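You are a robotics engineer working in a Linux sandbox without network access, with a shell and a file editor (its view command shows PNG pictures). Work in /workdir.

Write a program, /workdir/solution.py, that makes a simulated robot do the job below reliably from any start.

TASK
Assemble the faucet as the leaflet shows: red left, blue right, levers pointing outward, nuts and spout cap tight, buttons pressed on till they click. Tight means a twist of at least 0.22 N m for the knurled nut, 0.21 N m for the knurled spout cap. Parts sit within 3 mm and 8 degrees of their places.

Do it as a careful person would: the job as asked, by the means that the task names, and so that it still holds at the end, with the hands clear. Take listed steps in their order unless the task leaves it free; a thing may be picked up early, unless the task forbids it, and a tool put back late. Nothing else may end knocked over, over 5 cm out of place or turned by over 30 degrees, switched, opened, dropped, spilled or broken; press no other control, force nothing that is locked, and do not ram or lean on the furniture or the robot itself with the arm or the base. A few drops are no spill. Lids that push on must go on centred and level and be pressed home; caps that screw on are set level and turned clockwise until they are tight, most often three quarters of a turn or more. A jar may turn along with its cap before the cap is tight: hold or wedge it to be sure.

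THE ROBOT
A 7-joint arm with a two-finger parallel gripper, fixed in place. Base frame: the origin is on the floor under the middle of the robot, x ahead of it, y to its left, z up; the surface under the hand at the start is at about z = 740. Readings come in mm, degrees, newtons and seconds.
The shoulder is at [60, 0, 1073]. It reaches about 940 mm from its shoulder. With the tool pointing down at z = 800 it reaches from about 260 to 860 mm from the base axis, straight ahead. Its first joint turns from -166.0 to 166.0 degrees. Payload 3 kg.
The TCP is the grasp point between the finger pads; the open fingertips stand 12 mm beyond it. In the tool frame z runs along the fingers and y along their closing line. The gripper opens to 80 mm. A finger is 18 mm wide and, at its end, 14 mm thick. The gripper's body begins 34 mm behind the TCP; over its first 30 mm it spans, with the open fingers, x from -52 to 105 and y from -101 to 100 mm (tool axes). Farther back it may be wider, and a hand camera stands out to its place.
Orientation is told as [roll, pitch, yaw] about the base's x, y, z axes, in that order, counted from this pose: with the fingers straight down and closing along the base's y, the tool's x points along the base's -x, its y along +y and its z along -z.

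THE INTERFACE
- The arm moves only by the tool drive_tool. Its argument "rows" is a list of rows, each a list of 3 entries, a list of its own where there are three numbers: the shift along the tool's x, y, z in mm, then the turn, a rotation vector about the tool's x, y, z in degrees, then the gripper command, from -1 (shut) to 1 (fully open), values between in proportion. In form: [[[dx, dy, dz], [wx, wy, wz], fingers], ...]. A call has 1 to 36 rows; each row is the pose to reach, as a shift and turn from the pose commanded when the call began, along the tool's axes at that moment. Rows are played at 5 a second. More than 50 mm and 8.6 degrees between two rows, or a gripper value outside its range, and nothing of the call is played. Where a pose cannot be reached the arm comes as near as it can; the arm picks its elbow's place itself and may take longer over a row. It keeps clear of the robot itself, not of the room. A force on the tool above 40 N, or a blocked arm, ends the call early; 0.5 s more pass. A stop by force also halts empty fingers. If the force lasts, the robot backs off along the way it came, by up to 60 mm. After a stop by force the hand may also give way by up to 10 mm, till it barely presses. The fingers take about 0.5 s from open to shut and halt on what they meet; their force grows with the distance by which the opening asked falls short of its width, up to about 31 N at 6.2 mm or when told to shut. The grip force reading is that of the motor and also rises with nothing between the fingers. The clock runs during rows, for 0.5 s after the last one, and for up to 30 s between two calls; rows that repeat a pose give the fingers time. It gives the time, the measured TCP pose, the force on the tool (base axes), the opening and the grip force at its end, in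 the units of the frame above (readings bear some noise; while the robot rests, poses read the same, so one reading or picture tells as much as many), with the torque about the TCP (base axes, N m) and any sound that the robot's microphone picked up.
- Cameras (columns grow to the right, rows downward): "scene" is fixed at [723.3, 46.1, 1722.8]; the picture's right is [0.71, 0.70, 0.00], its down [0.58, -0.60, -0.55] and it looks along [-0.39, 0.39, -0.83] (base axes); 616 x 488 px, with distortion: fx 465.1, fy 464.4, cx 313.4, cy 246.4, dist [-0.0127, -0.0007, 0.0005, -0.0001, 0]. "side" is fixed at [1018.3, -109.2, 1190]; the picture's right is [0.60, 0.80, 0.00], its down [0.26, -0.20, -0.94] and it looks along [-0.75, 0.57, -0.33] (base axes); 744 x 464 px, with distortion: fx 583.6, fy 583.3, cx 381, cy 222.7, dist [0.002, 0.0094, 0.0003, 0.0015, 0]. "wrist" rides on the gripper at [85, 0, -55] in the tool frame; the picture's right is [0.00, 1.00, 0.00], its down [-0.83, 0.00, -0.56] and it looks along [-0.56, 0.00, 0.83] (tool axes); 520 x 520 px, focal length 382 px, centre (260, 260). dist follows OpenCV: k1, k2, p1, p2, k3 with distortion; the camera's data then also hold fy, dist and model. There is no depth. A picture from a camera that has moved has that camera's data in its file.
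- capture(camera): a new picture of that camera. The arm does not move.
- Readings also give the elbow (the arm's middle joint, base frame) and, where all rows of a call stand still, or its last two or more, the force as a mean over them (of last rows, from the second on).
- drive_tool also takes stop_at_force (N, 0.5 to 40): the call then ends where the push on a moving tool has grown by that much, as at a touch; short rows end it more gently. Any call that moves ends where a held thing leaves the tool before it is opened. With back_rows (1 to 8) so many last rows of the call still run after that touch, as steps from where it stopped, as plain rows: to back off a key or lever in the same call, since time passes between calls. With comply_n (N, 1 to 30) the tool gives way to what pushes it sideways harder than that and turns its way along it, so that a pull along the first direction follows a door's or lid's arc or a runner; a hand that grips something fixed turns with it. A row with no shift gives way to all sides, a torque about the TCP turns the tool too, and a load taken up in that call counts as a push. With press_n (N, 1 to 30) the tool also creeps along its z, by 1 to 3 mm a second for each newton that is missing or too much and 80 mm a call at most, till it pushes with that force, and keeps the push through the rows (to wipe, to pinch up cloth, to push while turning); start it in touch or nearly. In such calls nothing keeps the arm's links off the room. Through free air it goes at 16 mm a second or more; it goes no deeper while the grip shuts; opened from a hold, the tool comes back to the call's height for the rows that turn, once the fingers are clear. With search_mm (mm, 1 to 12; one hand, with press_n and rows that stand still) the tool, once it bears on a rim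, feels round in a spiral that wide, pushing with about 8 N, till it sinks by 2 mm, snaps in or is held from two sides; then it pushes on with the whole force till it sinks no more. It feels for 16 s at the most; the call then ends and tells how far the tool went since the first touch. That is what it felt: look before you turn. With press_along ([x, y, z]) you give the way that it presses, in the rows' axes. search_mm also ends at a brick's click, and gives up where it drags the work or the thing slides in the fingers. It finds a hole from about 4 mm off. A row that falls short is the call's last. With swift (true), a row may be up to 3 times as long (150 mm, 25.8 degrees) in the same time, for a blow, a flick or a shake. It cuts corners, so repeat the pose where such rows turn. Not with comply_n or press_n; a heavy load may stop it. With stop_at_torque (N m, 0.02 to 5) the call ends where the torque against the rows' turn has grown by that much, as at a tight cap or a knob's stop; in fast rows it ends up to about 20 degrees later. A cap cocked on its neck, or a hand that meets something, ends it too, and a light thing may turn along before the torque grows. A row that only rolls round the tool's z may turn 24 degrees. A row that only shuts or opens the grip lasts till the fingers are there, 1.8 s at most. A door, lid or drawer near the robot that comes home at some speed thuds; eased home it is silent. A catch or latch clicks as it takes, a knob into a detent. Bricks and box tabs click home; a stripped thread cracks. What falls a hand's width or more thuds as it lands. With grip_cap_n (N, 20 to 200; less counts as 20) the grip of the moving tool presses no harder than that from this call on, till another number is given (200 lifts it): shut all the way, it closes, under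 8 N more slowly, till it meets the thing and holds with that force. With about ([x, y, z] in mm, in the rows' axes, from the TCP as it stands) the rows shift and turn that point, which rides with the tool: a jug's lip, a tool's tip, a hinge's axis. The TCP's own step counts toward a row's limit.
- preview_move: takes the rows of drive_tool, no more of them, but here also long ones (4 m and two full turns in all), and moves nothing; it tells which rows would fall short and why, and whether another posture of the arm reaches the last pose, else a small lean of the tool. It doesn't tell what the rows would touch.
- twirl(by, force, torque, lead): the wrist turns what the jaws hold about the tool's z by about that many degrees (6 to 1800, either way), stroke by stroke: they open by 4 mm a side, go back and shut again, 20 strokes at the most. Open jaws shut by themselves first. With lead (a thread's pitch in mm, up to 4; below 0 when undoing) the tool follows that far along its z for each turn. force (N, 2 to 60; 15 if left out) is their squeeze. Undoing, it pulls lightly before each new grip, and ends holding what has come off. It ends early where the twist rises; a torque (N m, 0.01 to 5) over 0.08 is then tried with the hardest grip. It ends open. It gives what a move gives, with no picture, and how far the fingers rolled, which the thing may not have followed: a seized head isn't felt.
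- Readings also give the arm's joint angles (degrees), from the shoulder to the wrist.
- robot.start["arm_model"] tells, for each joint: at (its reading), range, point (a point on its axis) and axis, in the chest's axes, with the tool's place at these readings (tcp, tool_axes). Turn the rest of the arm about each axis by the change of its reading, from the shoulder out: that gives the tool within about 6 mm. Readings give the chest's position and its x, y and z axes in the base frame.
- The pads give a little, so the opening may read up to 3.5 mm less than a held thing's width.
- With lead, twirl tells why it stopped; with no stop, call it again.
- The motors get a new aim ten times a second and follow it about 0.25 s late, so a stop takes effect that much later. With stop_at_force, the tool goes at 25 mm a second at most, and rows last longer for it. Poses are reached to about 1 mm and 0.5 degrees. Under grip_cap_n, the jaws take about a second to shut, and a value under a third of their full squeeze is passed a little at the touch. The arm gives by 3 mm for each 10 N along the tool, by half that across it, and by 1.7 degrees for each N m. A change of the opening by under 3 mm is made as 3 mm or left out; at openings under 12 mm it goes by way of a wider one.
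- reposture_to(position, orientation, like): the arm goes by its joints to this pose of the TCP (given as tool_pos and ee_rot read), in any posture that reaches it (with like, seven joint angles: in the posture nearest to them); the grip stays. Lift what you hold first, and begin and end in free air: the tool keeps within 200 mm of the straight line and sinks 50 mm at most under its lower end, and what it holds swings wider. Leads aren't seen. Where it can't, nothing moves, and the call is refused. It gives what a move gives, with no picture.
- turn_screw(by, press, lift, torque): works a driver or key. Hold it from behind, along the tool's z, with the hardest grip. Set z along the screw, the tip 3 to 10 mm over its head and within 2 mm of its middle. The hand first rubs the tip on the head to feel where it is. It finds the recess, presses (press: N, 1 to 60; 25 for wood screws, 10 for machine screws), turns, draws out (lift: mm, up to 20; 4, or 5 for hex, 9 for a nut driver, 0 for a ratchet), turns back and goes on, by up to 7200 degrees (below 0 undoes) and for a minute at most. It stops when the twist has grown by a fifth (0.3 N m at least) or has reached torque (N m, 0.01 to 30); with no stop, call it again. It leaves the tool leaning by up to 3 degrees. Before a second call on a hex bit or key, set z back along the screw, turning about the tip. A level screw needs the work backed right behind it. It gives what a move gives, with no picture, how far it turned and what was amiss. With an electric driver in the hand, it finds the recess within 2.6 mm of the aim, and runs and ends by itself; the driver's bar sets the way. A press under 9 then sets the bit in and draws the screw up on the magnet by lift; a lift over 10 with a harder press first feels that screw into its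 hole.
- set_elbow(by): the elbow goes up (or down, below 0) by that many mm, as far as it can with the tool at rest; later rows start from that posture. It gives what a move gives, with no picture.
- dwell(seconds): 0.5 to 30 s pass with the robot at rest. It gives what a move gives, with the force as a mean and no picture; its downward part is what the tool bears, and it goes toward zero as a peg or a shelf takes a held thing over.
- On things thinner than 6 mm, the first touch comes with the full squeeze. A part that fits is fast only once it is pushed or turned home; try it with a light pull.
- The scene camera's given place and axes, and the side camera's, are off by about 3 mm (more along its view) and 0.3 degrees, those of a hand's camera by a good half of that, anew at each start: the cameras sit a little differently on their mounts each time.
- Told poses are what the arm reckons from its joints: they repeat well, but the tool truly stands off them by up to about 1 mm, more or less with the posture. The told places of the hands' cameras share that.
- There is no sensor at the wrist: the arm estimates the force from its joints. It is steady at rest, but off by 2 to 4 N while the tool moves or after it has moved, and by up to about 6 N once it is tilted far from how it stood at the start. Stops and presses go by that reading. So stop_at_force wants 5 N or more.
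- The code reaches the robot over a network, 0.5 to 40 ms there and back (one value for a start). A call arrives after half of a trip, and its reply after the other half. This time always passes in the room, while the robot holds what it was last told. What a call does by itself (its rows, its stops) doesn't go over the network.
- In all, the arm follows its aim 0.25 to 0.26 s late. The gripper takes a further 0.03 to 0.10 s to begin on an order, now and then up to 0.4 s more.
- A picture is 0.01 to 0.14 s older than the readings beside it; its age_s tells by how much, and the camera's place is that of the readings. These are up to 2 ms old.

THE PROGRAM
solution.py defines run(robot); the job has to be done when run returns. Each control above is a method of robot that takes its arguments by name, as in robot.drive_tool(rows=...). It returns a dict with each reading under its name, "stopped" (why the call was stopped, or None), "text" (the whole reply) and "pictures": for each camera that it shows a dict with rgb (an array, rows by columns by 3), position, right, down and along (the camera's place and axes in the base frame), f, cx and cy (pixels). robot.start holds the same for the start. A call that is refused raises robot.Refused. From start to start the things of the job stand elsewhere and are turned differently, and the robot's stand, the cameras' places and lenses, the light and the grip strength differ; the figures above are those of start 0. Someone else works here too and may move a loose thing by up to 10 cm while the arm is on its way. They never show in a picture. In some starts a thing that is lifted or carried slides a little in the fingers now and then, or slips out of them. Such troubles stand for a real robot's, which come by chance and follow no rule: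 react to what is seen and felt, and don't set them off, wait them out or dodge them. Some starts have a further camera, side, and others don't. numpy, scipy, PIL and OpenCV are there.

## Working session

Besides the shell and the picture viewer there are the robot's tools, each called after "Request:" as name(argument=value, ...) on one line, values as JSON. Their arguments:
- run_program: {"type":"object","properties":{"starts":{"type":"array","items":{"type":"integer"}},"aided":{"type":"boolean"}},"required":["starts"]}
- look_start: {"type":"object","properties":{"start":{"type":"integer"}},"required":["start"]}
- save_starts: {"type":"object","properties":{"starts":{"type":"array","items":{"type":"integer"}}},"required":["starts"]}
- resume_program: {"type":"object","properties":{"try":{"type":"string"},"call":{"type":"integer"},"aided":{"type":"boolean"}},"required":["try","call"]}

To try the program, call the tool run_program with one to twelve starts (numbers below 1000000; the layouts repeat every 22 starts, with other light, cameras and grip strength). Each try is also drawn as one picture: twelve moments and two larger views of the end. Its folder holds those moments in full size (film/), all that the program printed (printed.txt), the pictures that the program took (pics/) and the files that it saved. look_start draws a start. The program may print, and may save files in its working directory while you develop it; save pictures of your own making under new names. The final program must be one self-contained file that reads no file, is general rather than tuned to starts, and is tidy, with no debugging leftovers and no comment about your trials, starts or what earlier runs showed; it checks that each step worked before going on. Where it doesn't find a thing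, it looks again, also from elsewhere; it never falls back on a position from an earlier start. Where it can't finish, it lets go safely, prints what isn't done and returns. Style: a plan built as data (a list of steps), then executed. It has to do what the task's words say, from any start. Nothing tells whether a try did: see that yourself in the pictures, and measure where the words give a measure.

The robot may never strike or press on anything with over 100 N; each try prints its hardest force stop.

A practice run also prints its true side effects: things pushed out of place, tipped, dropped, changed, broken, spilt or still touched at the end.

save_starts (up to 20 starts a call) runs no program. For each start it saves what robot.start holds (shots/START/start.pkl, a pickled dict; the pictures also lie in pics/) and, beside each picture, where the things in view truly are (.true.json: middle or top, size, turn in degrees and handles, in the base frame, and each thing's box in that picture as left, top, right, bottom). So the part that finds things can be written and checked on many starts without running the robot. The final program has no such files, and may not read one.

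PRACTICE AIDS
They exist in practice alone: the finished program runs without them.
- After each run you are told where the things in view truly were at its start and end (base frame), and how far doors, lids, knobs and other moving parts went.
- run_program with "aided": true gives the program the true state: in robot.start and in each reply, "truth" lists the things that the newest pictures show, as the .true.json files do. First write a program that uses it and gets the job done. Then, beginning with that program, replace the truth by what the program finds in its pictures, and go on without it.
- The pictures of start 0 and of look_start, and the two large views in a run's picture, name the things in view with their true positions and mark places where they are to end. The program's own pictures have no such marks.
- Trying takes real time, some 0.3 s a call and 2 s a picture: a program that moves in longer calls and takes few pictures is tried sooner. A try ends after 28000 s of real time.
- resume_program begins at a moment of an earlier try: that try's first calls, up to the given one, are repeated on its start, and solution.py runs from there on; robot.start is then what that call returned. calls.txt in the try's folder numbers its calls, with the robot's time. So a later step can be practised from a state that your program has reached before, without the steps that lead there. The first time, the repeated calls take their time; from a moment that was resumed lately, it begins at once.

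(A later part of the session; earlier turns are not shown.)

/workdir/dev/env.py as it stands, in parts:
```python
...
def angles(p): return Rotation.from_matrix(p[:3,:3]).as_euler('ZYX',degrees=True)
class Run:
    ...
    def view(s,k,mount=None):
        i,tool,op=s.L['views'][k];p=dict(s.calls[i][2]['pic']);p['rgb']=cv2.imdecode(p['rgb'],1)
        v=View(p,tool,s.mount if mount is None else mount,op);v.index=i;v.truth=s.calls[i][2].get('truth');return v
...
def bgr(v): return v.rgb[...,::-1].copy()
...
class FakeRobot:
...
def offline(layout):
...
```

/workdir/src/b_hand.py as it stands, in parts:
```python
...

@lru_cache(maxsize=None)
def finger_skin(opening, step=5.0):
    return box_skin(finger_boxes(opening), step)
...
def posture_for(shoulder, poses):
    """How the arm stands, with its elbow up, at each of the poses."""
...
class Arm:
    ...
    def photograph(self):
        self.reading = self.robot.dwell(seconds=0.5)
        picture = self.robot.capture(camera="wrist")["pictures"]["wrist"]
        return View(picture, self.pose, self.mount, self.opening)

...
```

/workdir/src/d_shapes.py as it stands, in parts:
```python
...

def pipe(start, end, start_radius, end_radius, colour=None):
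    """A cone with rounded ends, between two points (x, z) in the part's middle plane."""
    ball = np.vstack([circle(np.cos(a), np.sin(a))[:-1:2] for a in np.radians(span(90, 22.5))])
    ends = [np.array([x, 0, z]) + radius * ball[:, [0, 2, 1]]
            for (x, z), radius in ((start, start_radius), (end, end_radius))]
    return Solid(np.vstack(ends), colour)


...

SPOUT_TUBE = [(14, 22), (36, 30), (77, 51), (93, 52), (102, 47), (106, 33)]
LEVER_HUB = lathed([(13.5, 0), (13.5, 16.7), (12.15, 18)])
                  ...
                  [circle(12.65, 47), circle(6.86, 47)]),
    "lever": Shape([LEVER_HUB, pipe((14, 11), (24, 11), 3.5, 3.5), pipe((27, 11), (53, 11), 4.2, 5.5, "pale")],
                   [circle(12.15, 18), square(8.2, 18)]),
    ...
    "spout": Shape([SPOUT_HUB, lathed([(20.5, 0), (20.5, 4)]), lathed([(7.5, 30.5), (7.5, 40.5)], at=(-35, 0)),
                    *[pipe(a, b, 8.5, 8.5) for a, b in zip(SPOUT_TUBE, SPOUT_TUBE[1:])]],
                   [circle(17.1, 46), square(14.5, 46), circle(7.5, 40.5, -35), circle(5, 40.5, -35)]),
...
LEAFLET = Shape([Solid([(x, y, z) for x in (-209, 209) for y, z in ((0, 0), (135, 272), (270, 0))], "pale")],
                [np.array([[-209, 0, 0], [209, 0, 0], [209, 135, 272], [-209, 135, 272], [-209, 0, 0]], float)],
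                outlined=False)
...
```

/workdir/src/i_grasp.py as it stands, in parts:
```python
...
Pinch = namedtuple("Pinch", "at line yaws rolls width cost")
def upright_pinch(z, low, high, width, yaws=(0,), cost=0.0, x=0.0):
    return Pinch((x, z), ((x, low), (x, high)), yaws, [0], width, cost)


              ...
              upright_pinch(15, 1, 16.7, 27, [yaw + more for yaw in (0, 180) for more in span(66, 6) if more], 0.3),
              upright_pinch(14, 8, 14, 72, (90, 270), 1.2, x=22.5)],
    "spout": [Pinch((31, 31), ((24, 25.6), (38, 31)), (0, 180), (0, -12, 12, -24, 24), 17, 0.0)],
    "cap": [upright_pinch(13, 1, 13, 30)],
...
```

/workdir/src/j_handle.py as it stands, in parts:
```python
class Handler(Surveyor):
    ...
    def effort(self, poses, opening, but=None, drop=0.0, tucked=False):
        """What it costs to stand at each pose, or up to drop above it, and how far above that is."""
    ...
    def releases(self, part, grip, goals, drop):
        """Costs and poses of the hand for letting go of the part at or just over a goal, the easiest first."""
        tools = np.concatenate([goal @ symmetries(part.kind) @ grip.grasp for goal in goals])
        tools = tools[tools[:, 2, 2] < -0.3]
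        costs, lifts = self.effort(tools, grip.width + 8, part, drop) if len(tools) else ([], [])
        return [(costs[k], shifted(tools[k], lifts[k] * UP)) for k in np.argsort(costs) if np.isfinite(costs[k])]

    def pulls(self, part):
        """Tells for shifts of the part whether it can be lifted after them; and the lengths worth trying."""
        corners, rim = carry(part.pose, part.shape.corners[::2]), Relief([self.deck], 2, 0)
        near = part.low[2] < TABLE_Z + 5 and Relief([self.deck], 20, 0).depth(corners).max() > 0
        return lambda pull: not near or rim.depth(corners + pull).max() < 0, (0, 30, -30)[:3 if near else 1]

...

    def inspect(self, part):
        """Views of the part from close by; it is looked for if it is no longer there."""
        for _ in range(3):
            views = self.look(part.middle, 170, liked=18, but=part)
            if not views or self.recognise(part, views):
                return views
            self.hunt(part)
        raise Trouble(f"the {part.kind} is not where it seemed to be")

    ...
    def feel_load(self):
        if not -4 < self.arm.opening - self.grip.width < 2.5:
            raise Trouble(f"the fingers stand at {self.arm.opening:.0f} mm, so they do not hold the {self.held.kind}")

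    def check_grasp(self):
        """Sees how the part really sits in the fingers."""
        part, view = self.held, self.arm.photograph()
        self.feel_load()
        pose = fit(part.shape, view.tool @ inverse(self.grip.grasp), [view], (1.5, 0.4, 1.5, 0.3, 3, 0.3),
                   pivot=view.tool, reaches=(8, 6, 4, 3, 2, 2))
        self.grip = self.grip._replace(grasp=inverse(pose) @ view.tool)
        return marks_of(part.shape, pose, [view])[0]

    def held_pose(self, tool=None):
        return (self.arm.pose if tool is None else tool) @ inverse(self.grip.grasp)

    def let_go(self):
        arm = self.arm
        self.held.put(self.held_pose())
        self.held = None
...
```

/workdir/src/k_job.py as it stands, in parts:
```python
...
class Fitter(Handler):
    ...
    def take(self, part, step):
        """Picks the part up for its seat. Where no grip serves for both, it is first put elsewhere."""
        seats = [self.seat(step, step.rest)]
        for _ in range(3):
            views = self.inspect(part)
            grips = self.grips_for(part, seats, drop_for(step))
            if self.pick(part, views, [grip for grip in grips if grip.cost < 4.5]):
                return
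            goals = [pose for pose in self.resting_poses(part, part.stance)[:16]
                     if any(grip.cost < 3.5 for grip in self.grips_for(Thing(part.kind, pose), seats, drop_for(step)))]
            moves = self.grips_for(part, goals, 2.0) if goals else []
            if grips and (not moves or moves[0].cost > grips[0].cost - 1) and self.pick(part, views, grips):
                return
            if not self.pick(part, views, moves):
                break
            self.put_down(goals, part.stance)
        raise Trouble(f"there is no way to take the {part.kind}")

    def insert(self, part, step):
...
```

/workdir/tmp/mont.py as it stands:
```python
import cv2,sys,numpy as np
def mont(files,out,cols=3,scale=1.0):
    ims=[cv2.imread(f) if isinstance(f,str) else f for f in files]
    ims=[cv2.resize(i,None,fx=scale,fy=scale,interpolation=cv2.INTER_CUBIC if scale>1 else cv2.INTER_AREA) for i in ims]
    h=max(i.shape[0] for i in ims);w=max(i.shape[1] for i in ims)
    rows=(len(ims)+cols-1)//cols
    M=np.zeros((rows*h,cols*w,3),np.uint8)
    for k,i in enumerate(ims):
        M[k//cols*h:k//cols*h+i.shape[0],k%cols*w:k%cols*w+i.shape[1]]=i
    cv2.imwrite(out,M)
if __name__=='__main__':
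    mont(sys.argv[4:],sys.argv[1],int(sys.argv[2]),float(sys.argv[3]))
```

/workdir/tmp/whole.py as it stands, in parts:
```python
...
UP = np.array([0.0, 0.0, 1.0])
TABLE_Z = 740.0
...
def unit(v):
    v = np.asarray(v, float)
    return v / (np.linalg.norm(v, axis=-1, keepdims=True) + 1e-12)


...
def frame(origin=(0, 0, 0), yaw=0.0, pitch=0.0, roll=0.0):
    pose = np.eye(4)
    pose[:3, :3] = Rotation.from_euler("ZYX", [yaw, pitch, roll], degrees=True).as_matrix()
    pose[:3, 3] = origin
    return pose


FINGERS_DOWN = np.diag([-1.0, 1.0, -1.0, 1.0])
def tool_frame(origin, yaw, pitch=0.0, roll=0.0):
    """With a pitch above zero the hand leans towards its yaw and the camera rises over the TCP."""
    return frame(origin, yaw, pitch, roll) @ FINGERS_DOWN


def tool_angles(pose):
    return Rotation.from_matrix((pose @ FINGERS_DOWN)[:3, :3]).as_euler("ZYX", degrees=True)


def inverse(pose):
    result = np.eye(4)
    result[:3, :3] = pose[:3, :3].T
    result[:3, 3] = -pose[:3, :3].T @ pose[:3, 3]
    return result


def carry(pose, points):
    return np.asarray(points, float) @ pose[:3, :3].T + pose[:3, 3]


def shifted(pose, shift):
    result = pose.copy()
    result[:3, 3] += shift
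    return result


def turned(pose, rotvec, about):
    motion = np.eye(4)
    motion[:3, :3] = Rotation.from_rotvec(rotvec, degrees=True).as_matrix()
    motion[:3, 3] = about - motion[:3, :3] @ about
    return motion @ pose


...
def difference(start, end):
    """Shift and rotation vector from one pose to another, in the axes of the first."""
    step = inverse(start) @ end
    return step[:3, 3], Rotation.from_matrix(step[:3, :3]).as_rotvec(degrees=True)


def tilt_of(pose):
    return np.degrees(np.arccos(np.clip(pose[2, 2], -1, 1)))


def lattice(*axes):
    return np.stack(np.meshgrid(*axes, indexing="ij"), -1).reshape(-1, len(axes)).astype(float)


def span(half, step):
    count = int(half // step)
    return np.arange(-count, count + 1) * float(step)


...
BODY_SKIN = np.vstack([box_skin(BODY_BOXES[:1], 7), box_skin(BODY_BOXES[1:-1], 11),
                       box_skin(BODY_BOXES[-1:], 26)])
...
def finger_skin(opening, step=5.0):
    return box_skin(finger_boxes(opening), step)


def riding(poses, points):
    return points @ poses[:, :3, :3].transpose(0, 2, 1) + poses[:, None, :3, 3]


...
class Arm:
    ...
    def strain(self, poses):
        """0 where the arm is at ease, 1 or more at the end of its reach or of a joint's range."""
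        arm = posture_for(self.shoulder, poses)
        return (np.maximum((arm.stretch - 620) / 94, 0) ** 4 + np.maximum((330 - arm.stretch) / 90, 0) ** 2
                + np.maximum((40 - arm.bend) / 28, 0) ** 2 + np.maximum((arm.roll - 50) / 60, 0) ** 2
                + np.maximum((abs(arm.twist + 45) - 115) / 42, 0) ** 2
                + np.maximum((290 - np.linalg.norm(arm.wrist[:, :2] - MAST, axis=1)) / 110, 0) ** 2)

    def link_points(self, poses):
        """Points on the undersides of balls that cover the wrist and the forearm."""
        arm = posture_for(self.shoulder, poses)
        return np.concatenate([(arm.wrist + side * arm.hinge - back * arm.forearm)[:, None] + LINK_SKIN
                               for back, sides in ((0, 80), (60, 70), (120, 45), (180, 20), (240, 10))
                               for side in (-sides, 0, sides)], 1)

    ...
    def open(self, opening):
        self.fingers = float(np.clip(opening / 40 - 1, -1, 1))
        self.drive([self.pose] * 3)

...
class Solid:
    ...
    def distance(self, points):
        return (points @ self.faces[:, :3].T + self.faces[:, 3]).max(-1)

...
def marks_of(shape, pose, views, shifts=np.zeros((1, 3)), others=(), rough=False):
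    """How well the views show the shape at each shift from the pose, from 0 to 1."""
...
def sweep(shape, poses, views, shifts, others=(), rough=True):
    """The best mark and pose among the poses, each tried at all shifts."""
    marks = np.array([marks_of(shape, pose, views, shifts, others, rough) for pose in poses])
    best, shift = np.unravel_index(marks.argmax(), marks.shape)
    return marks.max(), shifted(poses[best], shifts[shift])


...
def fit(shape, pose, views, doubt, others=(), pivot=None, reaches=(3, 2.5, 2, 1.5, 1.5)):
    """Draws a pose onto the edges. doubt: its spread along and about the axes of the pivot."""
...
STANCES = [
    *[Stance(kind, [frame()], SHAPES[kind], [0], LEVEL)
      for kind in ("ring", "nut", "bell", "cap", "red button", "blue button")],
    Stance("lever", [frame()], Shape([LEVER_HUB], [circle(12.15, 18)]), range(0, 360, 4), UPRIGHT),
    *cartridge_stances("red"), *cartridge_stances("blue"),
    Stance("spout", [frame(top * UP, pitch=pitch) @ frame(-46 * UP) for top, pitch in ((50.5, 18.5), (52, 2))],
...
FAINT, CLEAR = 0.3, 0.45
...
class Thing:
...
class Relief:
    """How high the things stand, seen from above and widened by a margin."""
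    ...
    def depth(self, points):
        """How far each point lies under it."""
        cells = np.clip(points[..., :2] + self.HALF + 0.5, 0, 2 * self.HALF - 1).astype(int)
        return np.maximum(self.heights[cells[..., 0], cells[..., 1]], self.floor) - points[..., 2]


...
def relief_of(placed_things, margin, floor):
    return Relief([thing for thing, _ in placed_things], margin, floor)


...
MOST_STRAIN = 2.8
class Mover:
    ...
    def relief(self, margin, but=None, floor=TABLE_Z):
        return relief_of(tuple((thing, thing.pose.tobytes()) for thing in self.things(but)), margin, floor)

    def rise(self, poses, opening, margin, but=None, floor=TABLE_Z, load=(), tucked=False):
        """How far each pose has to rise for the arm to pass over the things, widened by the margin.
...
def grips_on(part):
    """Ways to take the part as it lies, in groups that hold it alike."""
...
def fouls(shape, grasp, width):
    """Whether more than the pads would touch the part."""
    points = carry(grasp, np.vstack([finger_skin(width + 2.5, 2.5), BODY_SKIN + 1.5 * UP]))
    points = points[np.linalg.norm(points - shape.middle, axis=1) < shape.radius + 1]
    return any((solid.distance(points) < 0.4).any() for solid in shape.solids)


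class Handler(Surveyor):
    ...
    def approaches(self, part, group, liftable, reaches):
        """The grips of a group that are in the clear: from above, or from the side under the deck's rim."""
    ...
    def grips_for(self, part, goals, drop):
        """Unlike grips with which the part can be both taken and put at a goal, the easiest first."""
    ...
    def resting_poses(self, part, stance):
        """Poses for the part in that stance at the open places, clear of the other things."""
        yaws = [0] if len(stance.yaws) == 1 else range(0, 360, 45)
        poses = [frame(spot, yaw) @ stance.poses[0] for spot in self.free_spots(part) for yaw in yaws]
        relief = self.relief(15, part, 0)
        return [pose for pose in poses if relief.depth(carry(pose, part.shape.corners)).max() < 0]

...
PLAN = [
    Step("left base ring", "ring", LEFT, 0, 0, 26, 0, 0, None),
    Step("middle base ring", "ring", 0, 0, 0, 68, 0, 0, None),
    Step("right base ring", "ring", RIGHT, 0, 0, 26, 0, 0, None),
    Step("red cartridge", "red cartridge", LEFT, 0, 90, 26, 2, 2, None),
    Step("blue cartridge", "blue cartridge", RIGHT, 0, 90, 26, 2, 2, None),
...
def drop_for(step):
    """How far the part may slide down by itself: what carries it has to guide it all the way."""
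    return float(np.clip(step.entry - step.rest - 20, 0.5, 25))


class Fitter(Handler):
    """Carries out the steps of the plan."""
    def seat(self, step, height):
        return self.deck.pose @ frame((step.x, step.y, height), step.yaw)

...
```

View /workdir/tmp/a.png

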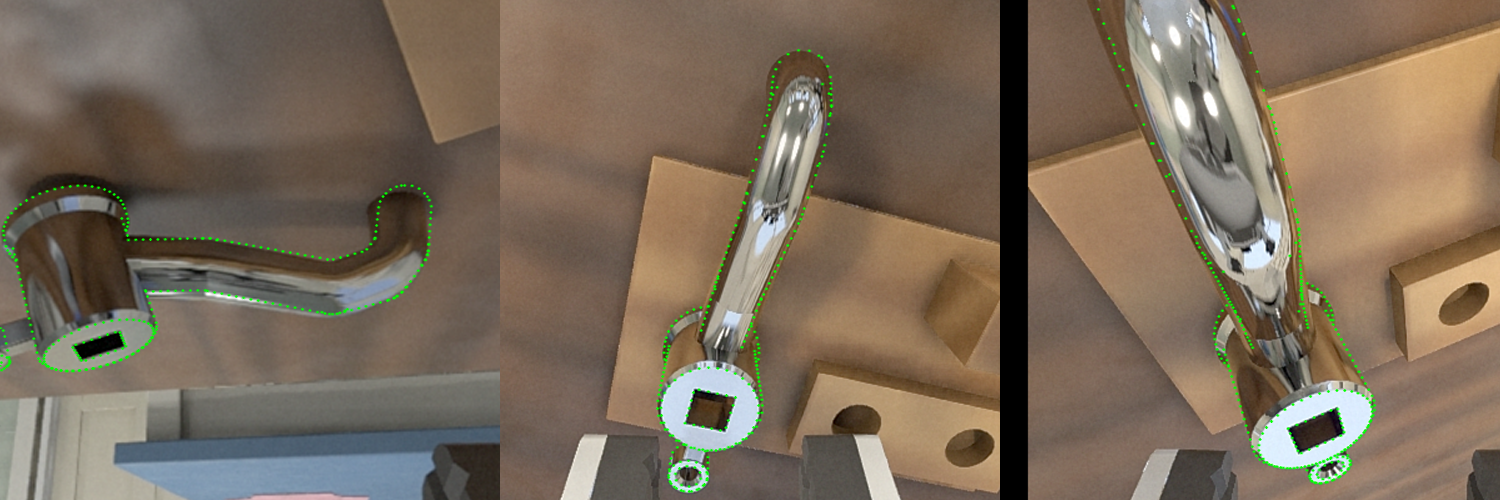

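```bash
cd /workdir; python3 - <<'E'
s=open('src/d_shapes.py').read()
s=s.replace("SPOUT_TUBE = [(14, 22), (36, 30), (77, 51), (93, 52), (102, 47), (106, 33)]","SPOUT_TUBE = [(14, 22, 10.2), (38, 30, 10.2), (75, 51, 8.8), (91, 52, 8.5), (101, 45.5, 8.5), (108, 33, 8.5)]")
s=s.replace("*[pipe(a, b, 8.5, 8.5) for a, b in zip(SPOUT_TUBE, SPOUT_TUBE[1:])]","*[pipe(a, b) for a, b in zip(SPOUT_TUBE, SPOUT_TUBE[1:])]")
s=s.replace('''def pipe(start, end, start_radius, end_radius, colour=None):
    """A cone with rounded ends, between two points (x, z) in the part's middle plane."""''','''def pipe(start, end, colour=None):
    """A cone between two balls (x, z, radius) in the part's middle plane."""''')
s=s.replace('''    ends = [np.array([x, 0, z]) + radius * ball[:, [0, 2, 1]]
            for (x, z), radius in ((start, start_radius), (end, end_radius))]
''','''    ends = [np.array([x, 0, z]) + radius * ball[:, [0, 2, 1]] for x, z, radius in (start, end)]
''')
s=s.replace('pipe((14, 11), (24, 11), 3.5, 3.5), pipe((27, 11), (53, 11), 4.2, 5.5, "pale")','pipe((14, 11, 3.5), (24, 11, 3.5)), pipe((27, 11, 4.2), (53, 11, 5.5), "pale")')
open('src/d_shapes.py','w').write(s)
s=open('src/i_grasp.py').read()
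s=s.replace("Pinch((31, 31), ((24, 25.6), (38, 31)), (0, 180), (0, -12, 12, -24, 24), 17, 0.0)","Pinch((31, 31), ((24, 25.3), (38, 30)), (0, 180), (0, -12, 12, -24, 24), 20.5, 0.0)")
open('src/i_grasp.py','w').write(s)
E
grep -n 'pipe(' src/*.py
cat >> dev/env.py <<'E'
def job_at(r,state,joints=None):
    S=dict(r.L['start']);j=Fitter(FakeRobot(S))
    j.arm.mount, j.work_area = state["mount"], state["area"]; j.loose = []
    for kind, pose, seated, i in state["things"]:
        t = Thing(kind, pose, None if i is None else STANCES[i]); t.seated = seated
        if kind in ("deck", "leaflet"): setattr(j, kind, t)
        else: j.loose.append(t)
    return j
def state_of(r,name): return [v[1] for v in r.L['states'].values() if v[0]==name][0]
E
cd dev; cat > q.py <<'E'
from env import *
r=Run('016_start14')
j=job_at(r,state_of(r,'left lever'))
D=inverse(j.deck.pose)
print('leaflet',(D@j.leaflet.pose)[:3,3],angles(D@j.leaflet.pose),LEAFLET.corners.min(0),LEAFLET.corners.max(0))
for t in j.loose:
    if t.kind=='lever':
        print((D@t.pose)[:3,3],angles(D@t.pose))
        ms=[m for m in r.L['marks'] if m[0]=='recognise' and m[2]=='lever'];print([( (D@m[4])[:3,3],round(m[5],2)) for m in ms[:2]])
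        for step in PLAN[9:11]:
            t0=time.time();g=j.grips_for(t,[j.seat(step,step.rest)],drop_for(step));print(step.name,[(round(x.cost,1),tool_angles(x.tool).round()) for x in g[:3]],time.time()-t0)
        goals=j.resting_poses(t,t.stance);print(len(goals))
        g=j.grips_for(t,goals[:16],2.0);print('moves',[(round(x.cost,1),tool_angles(x.tool).round(),tool_angles(x.grasp).round(),x.pull) for x in g[:3]])
v=r.view(len(r.L['views'])-1)
im=cv2.imread(sorted(glob.glob(r.dir+'/film/*'))[-1])
cv2.imwrite('../tmp/a.png',np.hstack([bgr(v),cv2.resize(im,(int(im.shape[1]*520/im.shape[0]),520))]))
E
OMP_NUM_THREADS=1 python3 q.py; sed -n 178,186p ../src/d_shapes.py
```

```text
src/d_shapes.py:83:def pipe(start, end, colour=None):
src/d_shapes.py:154:    "lever": Shape([LEVER_HUB, pipe((14, 11, 3.5), (24, 11, 3.5)), pipe((27, 11, 4.2), (53, 11, 5.5), "pale")],
src/d_shapes.py:164:                    *[pipe(a, b) for a, b in zip(SPOUT_TUBE, SPOUT_TUBE[1:])]],
leaflet [  4.27 199.06 -71.99] [3.77 0.   0.  ] [-209.    0.    0.] [209. 270. 272.]
[ -4.36  70.27 -71.96] [103.74   0.     0.  ]
[(array([ -4.48,  70.93, -71.96]), np.float64(0.81)), (array([ -4.34,  70.96, -71.96]), np.float64(0.81))]
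left lever [] 4.222161769866943
right lever [] 3.99796462059021
24
moves []
[-510.11   19.08  -71.93] [100.54   0.     0.  ]
[(array([ -4.48,  70.93, -71.96]), np.float64(0.81)), (array([ -4.34,  70.96, -71.96]), np.float64(0.81))]
left lever [(np.float64(1.2), array([ 56., -15.,   0.])), (np.float64(1.5), array([ 68., -15.,   0.])), (np.float64(1.6), array([-124.,   15.,    0.]))] 0.898282527923584
right lever [(np.float64(1.1), array([-124.,   15.,    0.])), (np.float64(2.3), array([ 56., -10.,  -0.])), (np.float64(3.8), array([ 56., -20.,  -0.]))] 0.7522740364074707
24
moves [(np.float64(0.8), array([ 56., -15.,   0.]), array([  0., -15.,   0.]), array([ 0.,  0., -0.])), (np.float64(1.1), array([-124.,   15.,    0.]), array([180.,  15.,   0.]), array([-0., -0.,  0.]))]
TRAY = Shape([block((-50, 141), (-25, 99), (0, 6)), block((-14, 14), (-14, 14), (6, 45)),
              block((-50, 54), (43, 89), (6, 18.5)), block((94, 106), (44, 56), (6, 35))],
             [circle(10.5, 18.5, -25.5, 65), circle(10.5, 18.5, 29.5, 65), circle(3.5, 45)])
LEAFLET = Shape([Solid([(x, y, z) for x in (-209, 209) for y, z in ((0, 0), (135, 272), (270, 0))], "pale")],
                [np.array([[-209, 0, 0], [209, 0, 0], [209, 135, 272], [-209, 135, 272], [-209, 0, 0]], float)],
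                outlined=False)
SHAPES.update(deck=DECK, tray=TRAY, leaflet=LEAFLET)
```

View /workdir/tmp/a.png

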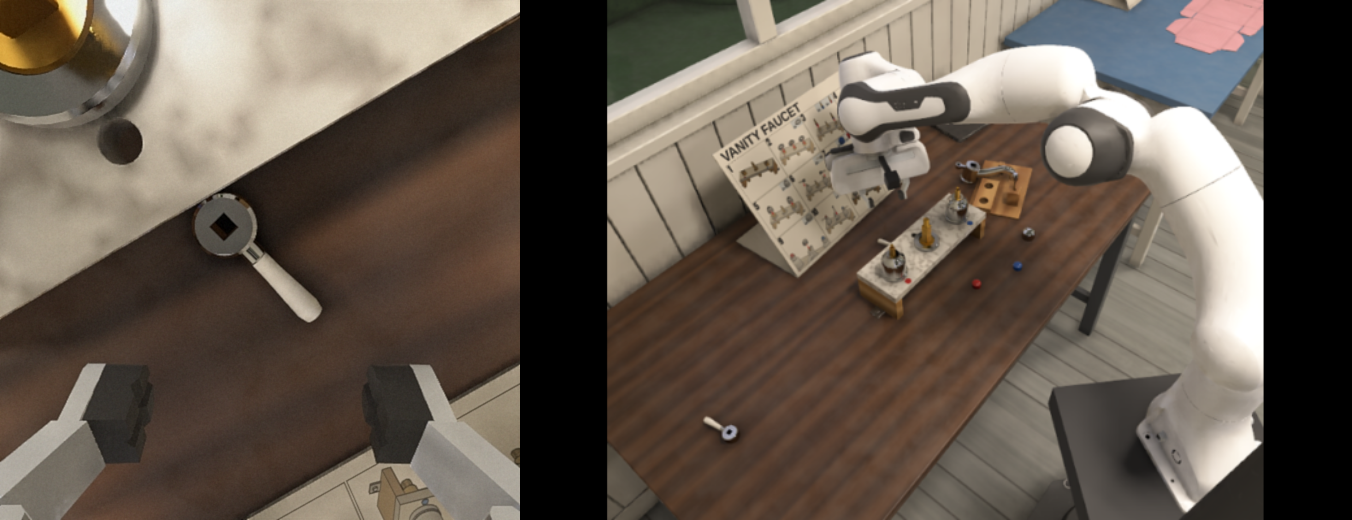

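```bash
cd /workdir; python3 - <<'E'
s=open('src/i_grasp.py').read()
s=s.replace("""              upright_pinch(14, 8, 14, 72, (90, 270), 1.2, x=22.5)],""","""              upright_pinch(14, 8, 14, 72, (90, 270), 1.2, x=22.5),
              Pinch((45, 13), ((38, 11), (53, 11)), (0, 180), [0], 10.5, 3.0)],""")
open('src/i_grasp.py','w').write(s)
E
cd dev; cat > q.py <<'E'
from env import *
r=Run('016_start14')
for j in (job_at(r,state_of(r,'left lever')),offline(16),offline(17)):
  D=inverse(j.deck.pose)
  print('deck',j.deck.pose[:3,3],'leaflet',(D@j.leaflet.pose)[:3,3],angles(D@j.leaflet.pose))
  for t in j.loose:
    if t.kind=='lever' and abs((D@t.pose)[0,3])<170 and abs((D@t.pose)[1,3])<120:
        print((D@t.pose)[:3,3],angles(D@t.pose))
        for step in PLAN[9:11]:
            t0=time.time();g=j.grips_for(t,[j.seat(step,step.rest)],drop_for(step));print(step.name,[(round(x.cost,1),tool_angles(D@x.tool).round(),x.width) for x in g[:3]],time.time()-t0)
        goals=j.resting_poses(t,t.stance);print(len(goals))
        g=j.grips_for(t,goals[:16],2.0);print('moves',[(round(x.cost,1),tool_angles(D@x.tool).round(),x.width,x.pull) for x in g[:3]])
E
OMP_NUM_THREADS=1 python3 q.py | sed 's/np.float64//g;s/array//g'
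```

```text
deck [484.13 413.73 811.99] leaflet [  4.27 199.06 -71.99] [3.77 0.   0.  ]
[ -4.36  70.27 -71.96] [103.74   0.     0.  ]
left lever [((5.3), ([104.,  15.,   0.]), 10.5)] 3.8960416316986084
right lever [((5.3), ([104.,  15.,   0.]), 10.5)] 3.4788765907287598
24
moves [((5.3), ([104.,  15.,   0.]), 10.5, ([15.57, 25.64, -0.  ]))]
deck [556.91 416.81 812.  ] leaflet [  0.84 167.82 -72.  ] [-3.48  0.    0.  ]
[ 17.27  78.78 -72.  ] [42.59  0.    0.  ]
left lever [] 3.7250444889068604
right lever [] 3.5985803604125977
20
moves []
deck [ 578.1  -151.85  812.  ] leaflet [-71.7  222.11 -72.  ] [-0.27  0.    0.  ]
[-65.21 -55.42 -72.  ] [-9.14  0.    0.  ]
left lever [] 4.418229341506958
right lever [] 4.358792066574097
19
moves []
```

```bash
cd /workdir/dev; cat > q.py <<'E'
from env import *
j=offline(17);D=inverse(j.deck.pose)
t=[t for t in j.loose if t.kind=='lever' and abs((D@t.pose)[0,3])<170 and abs((D@t.pose)[1,3])<120][0]
pulls=j.pulls(t);print(pulls[1])
for g in grips_on(t):
    if g.width==72 and abs(g.grasp[1,3])<3:
        rel=j.relief(3,t);P=g.tool
        print(tool_angles(D@P[0]).round(),round(g.cost,1),'strain',j.arm.strain(P).round(1),'fing',rel.depth(riding(P,finger_skin(80))).max().round(),'body',rel.depth(riding(P,BODY_SKIN)).max().round(),'link',j.relief(22,t).depth(j.arm.link_points(P)).max().round(),'rise',j.rise(P,80,3,t,tucked=True).round(),fouls(t.shape,g.grasp,g.width),len(list(j.approaches(t,g,*pulls))))
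print([(x.kind,(D@x.pose)[:2,3].round()) for x in j.loose if np.linalg.norm(x.middle-t.middle)<170])
E
OMP_NUM_THREADS=1 python3 q.py | sed 's/np.float64//g;s/array//g'
```

```text
(0, 30, -30)
[ 81. -65.  -0.] 2.5 strain [4.5] fing 71.0 body 70.0 link -106.0 rise [72.] False 0
[ 81. -60.  -0.] 2.4 strain [4.5] fing 71.0 body 61.0 link -135.0 rise [63.] False 0
[ 81. -55.   0.] 2.3 strain [4.5] fing 71.0 body 51.0 link -146.0 rise [53.] False 0
[ 81. -50.   0.] 2.2 strain [4.4] fing 71.0 body 41.0 link -156.0 rise [43.] False 0
[ 81. -45.   0.] 2.2 strain [4.5] fing 71.0 body 31.0 link -167.0 rise [33.] False 0
[ 81. -40.  -0.] 2.1 strain [4.7] fing 68.0 body 21.0 link -156.0 rise [23.] False 0
[ 81. -35.   0.] 2.0 strain [5.] fing 68.0 body 16.0 link -122.0 rise [18.] False 0
[ 81. -30.   0.] 2.0 strain [5.3] fing 69.0 body 19.0 link -123.0 rise [21.] False 0
[ 81. -25.  -0.] 1.9 strain [2.9] fing 67.0 body 19.0 link -90.0 rise [21.] False 0
[ 81. -20.   0.] 1.8 strain [1.5] fing 68.0 body 22.0 link -61.0 rise [24.] False 0
[ 81. -15.   0.] 1.7 strain [1.] fing 68.0 body 22.0 link -56.0 rise [24.] False 0
[ 81. -10.   0.] 1.7 strain [0.6] fing 69.0 body 22.0 link -54.0 rise [24.] False 0
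[81. -5.  0.] 1.6 strain [1.6] fing 70.0 body 24.0 link -157.0 rise [26.] False 0
[81.  0.  0.] 1.5 strain [0.9] fing 70.0 body 24.0 link -166.0 rise [26.] False 0
[81.  5.  0.] 1.6 strain [0.5] fing 71.0 body 43.0 link -155.0 rise [45.] False 0
[81. 10.  0.] 1.7 strain [0.2] fing 71.0 body 45.0 link -122.0 rise [47.] False 0
[81. 15.  0.] 1.7 strain [0.] fing 71.0 body 53.0 link -126.0 rise [55.] False 0
[81. 20.  0.] 1.8 strain [0.] fing 71.0 body 58.0 link -104.0 rise [60.] False 0
[81. 25.  0.] 1.9 strain [0.] fing 71.0 body 72.0 link -78.0 rise [74.] False 0
[81. 30.  0.] 2.0 strain [0.] fing 67.0 body 87.0 link -60.0 rise [89.] False 0
[81. 35.  0.] 2.0 strain [0.] fing 67.0 body 92.0 link -57.0 rise [94.] False 0
[81. 40.  0.] 2.1 strain [0.] fing 67.0 body 98.0 link -52.0 rise [100.] False 0
[81. 45.  0.] 2.2 strain [0.] fing 64.0 body 103.0 link -46.0 rise [105.] False 0
[81. 50. -0.] 2.2 strain [0.] fing 69.0 body 111.0 link -37.0 rise [113.] False 0
[81. 55.  0.] 2.3 strain [0.] fing 72.0 body 117.0 link -46.0 rise [119.] False 0
[81. 60.  0.] 2.4 strain [0.] fing 76.0 body 123.0 link -57.0 rise [125.] False 0
[81. 65.  0.] 2.5 strain [0.] fing 79.0 body 129.0 link -49.0 rise [131.] False 0
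[-99. -65.   0.] 2.5 strain [0.3] fing 79.0 body 142.0 link -49.0 rise [144.] False 0
[-99. -60.  -0.] 2.4 strain [0.3] fing 76.0 body 133.0 link -57.0 rise [135.] False 0
[-99. -55.   0.] 2.3 strain [0.3] fing 72.0 body 123.0 link -46.0 rise [125.] False 0
[-99. -50.   0.] 2.2 strain [0.3] fing 69.0 body 113.0 link -37.0 rise [115.] False 0
[-99. -45.   0.] 2.2 strain [0.3] fing 64.0 body 103.0 link -46.0 rise [105.] False 0
[-99. -40.  -0.] 2.1 strain [0.3] fing 67.0 body 98.0 link -52.0 rise [100.] False 0
[-99. -35.   0.] 2.0 strain [0.3] fing 67.0 body 92.0 link -57.0 rise [94.] False 0
[-99. -30.   0.] 2.0 strain [0.3] fing 67.0 body 87.0 link -60.0 rise [89.] False 0
[-99. -25.   0.] 1.9 strain [0.3] fing 71.0 body 72.0 link -78.0 rise [74.] False 0
[-99. -20.   0.] 1.8 strain [0.3] fing 71.0 body 58.0 link -104.0 rise [60.] False 0
[-99. -15.   0.] 1.7 strain [0.3] fing 71.0 body 53.0 link -126.0 rise [55.] False 0
[-99. -10.   0.] 1.7 strain [0.5] fing 71.0 body 45.0 link -122.0 rise [47.] False 0
[-99.  -5.   0.] 1.6 strain [0.8] fing 71.0 body 43.0 link -155.0 rise [45.] False 0
[-99.   0.   0.] 1.5 strain [1.3] fing 70.0 body 24.0 link -166.0 rise [26.] False 0
[-99.   5.   0.] 1.6 strain [2.] fing 70.0 body 24.0 link -157.0 rise [26.] False 0
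[-99.  10.   0.] 1.7 strain [0.9] fing 69.0 body 22.0 link -54.0 rise [24.] False 0
[-99.  15.   0.] 1.7 strain [1.4] fing 68.0 body 22.0 link -56.0 rise [24.] False 0
[-99.  20.   0.] 1.8 strain [2.3] fing 68.0 body 22.0 link -61.0 rise [24.] False 0
[-99.  25.   0.] 1.9 strain [2.9] fing 67.0 body 19.0 link -90.0 rise [21.] False 0
[-99.  30.   0.] 2.0 strain [5.2] fing 69.0 body 19.0 link -123.0 rise [21.] False 0
[-99.  35.   0.] 2.0 strain [4.9] fing 68.0 body 16.0 link -122.0 rise [18.] False 0
[-99.  40.   0.] 2.1 strain [4.5] fing 68.0 body 6.0 link -156.0 rise [8.] False 0
[-99.  45.   0.] 2.2 strain [4.3] fing 71.0 body -9.0 link -167.0 rise [-1.] False 0
[-99.  50.   0.] 2.2 strain [4.2] fing 71.0 body -3.0 link -156.0 rise [-1.] False 0
[-99.  55.   0.] 2.3 strain [4.3] fing 71.0 body 3.0 link -146.0 rise [5.] False 0
[-99.  60.   0.] 2.4 strain [4.3] fing 71.0 body 9.0 link -135.0 rise [11.] False 0
[-99.  65.   0.] 2.5 strain [4.2] fing 71.0 body 15.0 link -106.0 rise [17.] False 0
[('lever', ([-65., -55.]))]
```

```bash
cd /workdir/dev; cat > q.py <<'E'
from env import *
import collections
res=collections.defaultdict(list)
for name in ('013_start1','014_start2','014_start5','014_start20','016_start0','016_start12','016_start14'):
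    r=Run(name)
    for m in r.L['marks']:
        if m[0]=='seat':
            d=difference(m[3],m[4]);res[m[2].split()[-1]].append((m[5],*d[0],*d[1]))
for k,v in res.items():
    v=np.array(v);print(k,len(v),'mark',v[:,0].min().round(2),np.median(v[:,0]).round(2),'mean',v[:,1:].mean(0),'max',abs(v[:,1:]).max(0))
E
OMP_NUM_THREADS=1 python3 q.py
```

```text
ring 18 mark 0.51 0.65 mean [-0.14  0.01 -0.1  -0.13  0.19  0.  ] max [0.68 0.59 1.15 0.72 1.15 0.  ]
cartridge 12 mark 0.55 0.61 mean [-0.56  0.42  0.68 -0.06 -0.28  0.1 ] max [1.56 1.14 1.86 0.94 0.75 1.3 ]
nut 9 mark 0.69 0.75 mean [-0.13 -0.03 -0.98 -0.34 -0.15 -0.  ] max [0.43 0.37 1.39 0.69 0.66 0.  ]
bell 6 mark 0.66 0.72 mean [-0.16 -0.19 -0.02  0.07  0.11 -0.  ] max [1.   0.74 1.53 0.56 0.63 0.  ]
lever 2 mark 0.63 0.65 mean [ 1.01  0.36 -0.67  0.01 -0.64  0.23] max [1.31 0.74 0.88 0.41 0.65 0.35]
button 2 mark 0.76 0.79 mean [-0.26 -0.11 -0.06  0.01  0.02 -0.  ] max [1.11 0.65 1.06 0.04 0.03 0.  ]
```

```bash
cd /workdir; cat > src/i_grasp.py <<'E'
# ------------------------------------------------------------------------------------- grasping

# A way to take a part: the TCP and the ends of the lines that the pads touch, as (x, z) in the part's
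# frame; the hand's yaws there and its rolls about the first line; the width between the pads; a cost;
# and the angles by which the closing pads may swing the part round on the table.
Pinch = namedtuple("Pinch", "at lines yaws rolls width cost swings", defaults=[0.0, (0,)])
MAKESHIFT = 3.0


def upright_pinch(z, low, high, width, yaws=(0,), cost=0.0):
    return Pinch((0, z), [((0, low), (0, high))], yaws, [0], width, cost)


CARTRIDGE_PINCHES = [upright_pinch(67, 52, 72, 8, (0, 90)), upright_pinch(50, 31, 52, 12.5, range(0, 180, 15), 1.0)]
PINCHES = {
    "ring": [upright_pinch(4.5, 0.5, 7.6, 54)],
    "nut": [upright_pinch(20, 1, 19, 41)],
    "bell": [upright_pinch(26, 1, 24, 48.5)],
    "lever": [upright_pinch(15, 1, 16.7, 27, (0, 180)),
              upright_pinch(15, 1, 16.7, 27, [yaw + more for yaw in (0, 180) for more in span(66, 6) if more], 0.3),
              Pinch((22.5, 14), [((0, 2), (0, 16)), ((53, 8), (53, 14))],
                    [yaw + more for yaw in (90, 270) for more in span(15, 5)], [0], 72, MAKESHIFT),
              Pinch((45, 13), [((38, 11), (53, 11))], (0, 180), [0], 10.5, MAKESHIFT, span(45, 15))],
    "spout": [Pinch((31, 31), [((24, 25.3), (38, 30))], (0, 180), (0, -12, 12, -24, 24), 20.5)],
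    "cap": [upright_pinch(13, 1, 13, 30)],
    "rod": [upright_pinch(83, 74, 83, 14)],
    "red cartridge": CARTRIDGE_PINCHES, "blue cartridge": CARTRIDGE_PINCHES,
    "red button": [upright_pinch(6, 1, 9.7, 19)], "blue button": [upright_pinch(6, 1, 9.7, 19)],
}
SLACK, FINGER_GAP = 12.0, 1.2

Grip = namedtuple("Grip", "cost tool grasp width opening pull")


def symmetries(kind):
    """The turns that leave a part looking the same."""
    step = 360 if kind in ("lever", "spout") else 180 if "cartridge" in kind else 10
    return np.array([frame(yaw=yaw) for yaw in range(0, 360, step)])


def grips_on(part, pinch):
    """Ways to take the part as it lies, in groups that hold it alike."""
    at = np.array([pinch.at[0], 0, pinch.at[1]])
    ends = np.insert(np.array(pinch.lines, float), 1, 0, axis=2)
    lines, lengths = np.linspace(ends[:, 0], ends[:, 1], 20), np.linalg.norm(ends[:, 1] - ends[:, 0], axis=1)
    for yaw, pitch, roll, swing in lattice(pinch.yaws, range(-180, 180, 5), pinch.rolls, pinch.swings):
        grasp = turned(tool_frame(at, yaw, pitch), roll * unit(ends[0, 1] - ends[0, 0]), ends[0, 0])
        poses = turned(part.pose, swing * UP, carry(part.pose, at)) @ symmetries(part.kind)
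        tools = poses @ grasp
        poses = poses[(tools[:, 2, 2] < -0.38) & (abs(tools[:, 2, 1]) < 0.06 + abs(roll) / 50)]
        if not len(poses):
            continue
        tool, opening = poses[0] @ grasp, min(pinch.width + SLACK + abs(swing) / 2, 80)
        lift = max(part.low[2] + FINGER_GAP - carry(tool, finger_skin(opening))[:, 2].min(), 0)
        for aside in (0, -3.5, 3.5, -6.5, 6.5):
            moved = grasp @ frame((lift * UP + aside * unit(np.cross(tool[:3, 1], UP))) @ tool[:3, :3])
            x, _, z = np.moveaxis(carry(inverse(moved), lines), -1, 0)
            touch = (np.mean((abs(x) < 8.5) & (z > -7) & (z < 11.7), 0) * lengths).min()
            if touch >= 3.4:
                cost = (tilt_of(tool @ FINGERS_DOWN) / 70 + abs(roll) / 30 + abs(swing) / 40 + (aside / 5) ** 2
                        + 2 / touch)
                yield Grip(pinch.cost + cost, poses @ moved, moved, pinch.width, opening, np.zeros(3))


def fouls(shape, grasp, width):
    """Whether more than the pads would touch the part."""
    points = carry(grasp, np.vstack([finger_skin(width + 3.5, 2.5), BODY_SKIN + 1.5 * UP]))
    points = points[np.linalg.norm(points - shape.middle, axis=1) < shape.radius + 1]
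    return any((solid.distance(points) < 0.4).any() for solid in shape.solids)
E
python3 - <<'E'
s=open('/workdir/src/b_hand.py').read()
s=s.replace('''@lru_cache(maxsize=None)
def finger_skin''','''@lru_cache(maxsize=None)
def finger_skin''')
open('/workdir/src/b_hand.py','w').write(s)
s=open('/workdir/src/j_handle.py').read()
a=s.index("    def pulls(self, part):");b=s.index("    def inspect(self, part):")
s=s[:a]+'''    def approaches(self, part, group, near_deck):
        """The grips of a group that are in the clear: from above, or from the side under the deck's rim."""
        tools = group.tool[self.rise(group.tool, group.opening, 3, part, tucked=near_deck) <= 0]
        load = carry(inverse(group.grasp), part.shape.corners[::2])
        rim = relief_of(((self.deck, self.deck.pose.tobytes()),), 2, 0)
        for reach in (0, 30, -30)[:3 if near_deck else 1] if len(tools) else ():
            pulls = reach * unit(np.cross(tools[:, :3, 1], UP))
            costs = self.effort(tools, group.opening, part, tucked=bool(reach))[0]
            costs += abs(posture_for(self.arm.shoulder, tools).twist - self.arm.reading["joint angles"][6]) / 600
            if near_deck:
                costs[rim.depth(riding(tools, load) + pulls[:, None]).max(1) > 0] = np.inf
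            for k in [k for k in np.argsort(costs) if np.isfinite(costs[k])][:4]:
                way = np.array([shifted(tools[k], share * pulls[k]) for share in (1, 0.5)])
                if not reach or (self.rise(way[:1], group.opening, 1)[0] <= 0 and
                                 self.rise(way, group.opening, 1, tucked=True).max() <= 0):
                    yield group._replace(cost=group.cost + costs[k] + abs(reach) / 50, tool=tools[k], pull=pulls[k])

    def grips_for(self, part, goals, drop, makeshift=False):
        """Unlike grips with which the part can be both taken and put at a goal, the easiest first."""
        groups = [group for pinch in PINCHES[part.kind] if makeshift or pinch.cost < MAKESHIFT
                  for group in grips_on(part, pinch)]
        if not groups:
            return []
        near_deck = part.low[2] < TABLE_Z + 5 and Relief([self.deck], 45, 0).depth(part.middle) > 0
        strains = self.arm.strain(np.concatenate([group.tool for group in groups]))
        strains = np.minimum.reduceat(strains, np.cumsum([0] + [len(group.tool) for group in groups[:-1]]))
        found = []
        for least, group in sorted(((group.cost + 3 * strain, group) for group, strain in zip(groups, strains)
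                                    if strain <= MOST_STRAIN), key=by_mark):
            if least > min((grip.cost for grip in found), default=np.inf) + (0 if len(found) > 8 else 1.5):
                break
            grips = list(self.approaches(part, group, near_deck))
            if grips and not fouls(part.shape, group.grasp, group.width):
                for cost, _ in self.releases(part, group, goals, drop)[:1]:
                    found += [grip._replace(cost=grip.cost + cost) for grip in grips]
        chosen = []
        for grip in sorted(found, key=by_mark):
            if len(chosen) < 8 and all(np.linalg.norm(difference(grip.tool, other.tool)[1]) > 9 for other in chosen):
                chosen.append(grip)
        return chosen

'''+s[b:]
a=s.index("    def check_grasp(self):");b=s.index("    def held_pose(")
s=s[:a]+'''    def check_grasp(self):
        """Sees how the part really sits in the fingers: about as it was taken, or slid."""
        shape, view = self.held.shape, self.arm.photograph()
        self.feel_load()
        taken, tool = self.held_pose(view.tool), view.tool
        swung = [turned(taken, angle * tool[:3, 1], tool[:3, 3]) for angle in span(20, 4)]
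        slid = sweep(shape, swung, [view], lattice(span(10, 1), [0], span(10, 1)) @ tool[:3, :3].T)[1]
        poses = [fit(shape, guess, [view], (1.5, 0.4, 1.5, 0.3, 3, 0.3), pivot=tool, reaches=(8, 6, 4, 3, 2, 2))
                 for guess in (taken, slid)]
        marks = [marks_of(shape, pose, [view])[0] for pose in poses]
        best = int(marks[1] > max(marks[0] + 0.12, CLEAR))
        self.grip = self.grip._replace(grasp=inverse(poses[best]) @ tool)
        return marks[best]

'''+s[b:]
open('/workdir/src/j_handle.py','w').write(s)
s=open('/workdir/src/k_job.py').read()
s=s.replace("moves = self.grips_for(part, goals, 2.0) if goals else []","moves = self.grips_for(part, goals, 2.0, makeshift=True) if goals else []")
open('/workdir/src/k_job.py','w').write(s)
E
cd dev; cat > q.py <<'E'
from env import *
r=Run('016_start14')
for j in (job_at(r,state_of(r,'left lever')),offline(16),offline(17)):
  D=inverse(j.deck.pose)
  for t in j.loose:
    if t.kind=='lever' and abs((D@t.pose)[0,3])<170 and abs((D@t.pose)[1,3])<120:
        print((D@t.pose)[:3,3],angles(D@t.pose))
        goals=j.resting_poses(t,t.stance);t0=time.time()
        g=j.grips_for(t,goals[:16],2.0,True);print('moves',[(round(x.cost,1),tool_angles(D@x.tool).round(),x.width,x.opening,x.pull) for x in g[:3]],time.time()-t0)
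E
OMP_NUM_THREADS=1 python3 q.py | sed 's/np.float64//g;s/array//g'
```

```text
[ -4.36  70.27 -71.96] [103.74   0.     0.  ]
moves [((5.2), ([74., 10.,  0.]), 10.5, (37.5), ([26.31, 14.42, -0.  ])), ((5.3), ([89., 15., -0.]), 10.5, (30.0), ([21.68, 20.74, -0.  ])), ((5.3), ([104.,  15.,   0.]), 10.5, (22.5), ([15.57, 25.64, -0.  ]))] 3.2410624027252197
[ 17.27  78.78 -72.  ] [42.59  0.    0.  ]
moves [] 4.2571423053741455
[-65.21 -55.42 -72.  ] [-9.14  0.    0.  ]
moves [((12.1), ([-89.,  25.,   0.]), 72, 80, ([-30.  ,  -0.52,   0.  ])), ((14.2), ([ 91., -25.,   0.]), 72, 80, ([-30.  ,  -0.52,   0.  ]))] 5.054790258407593
```

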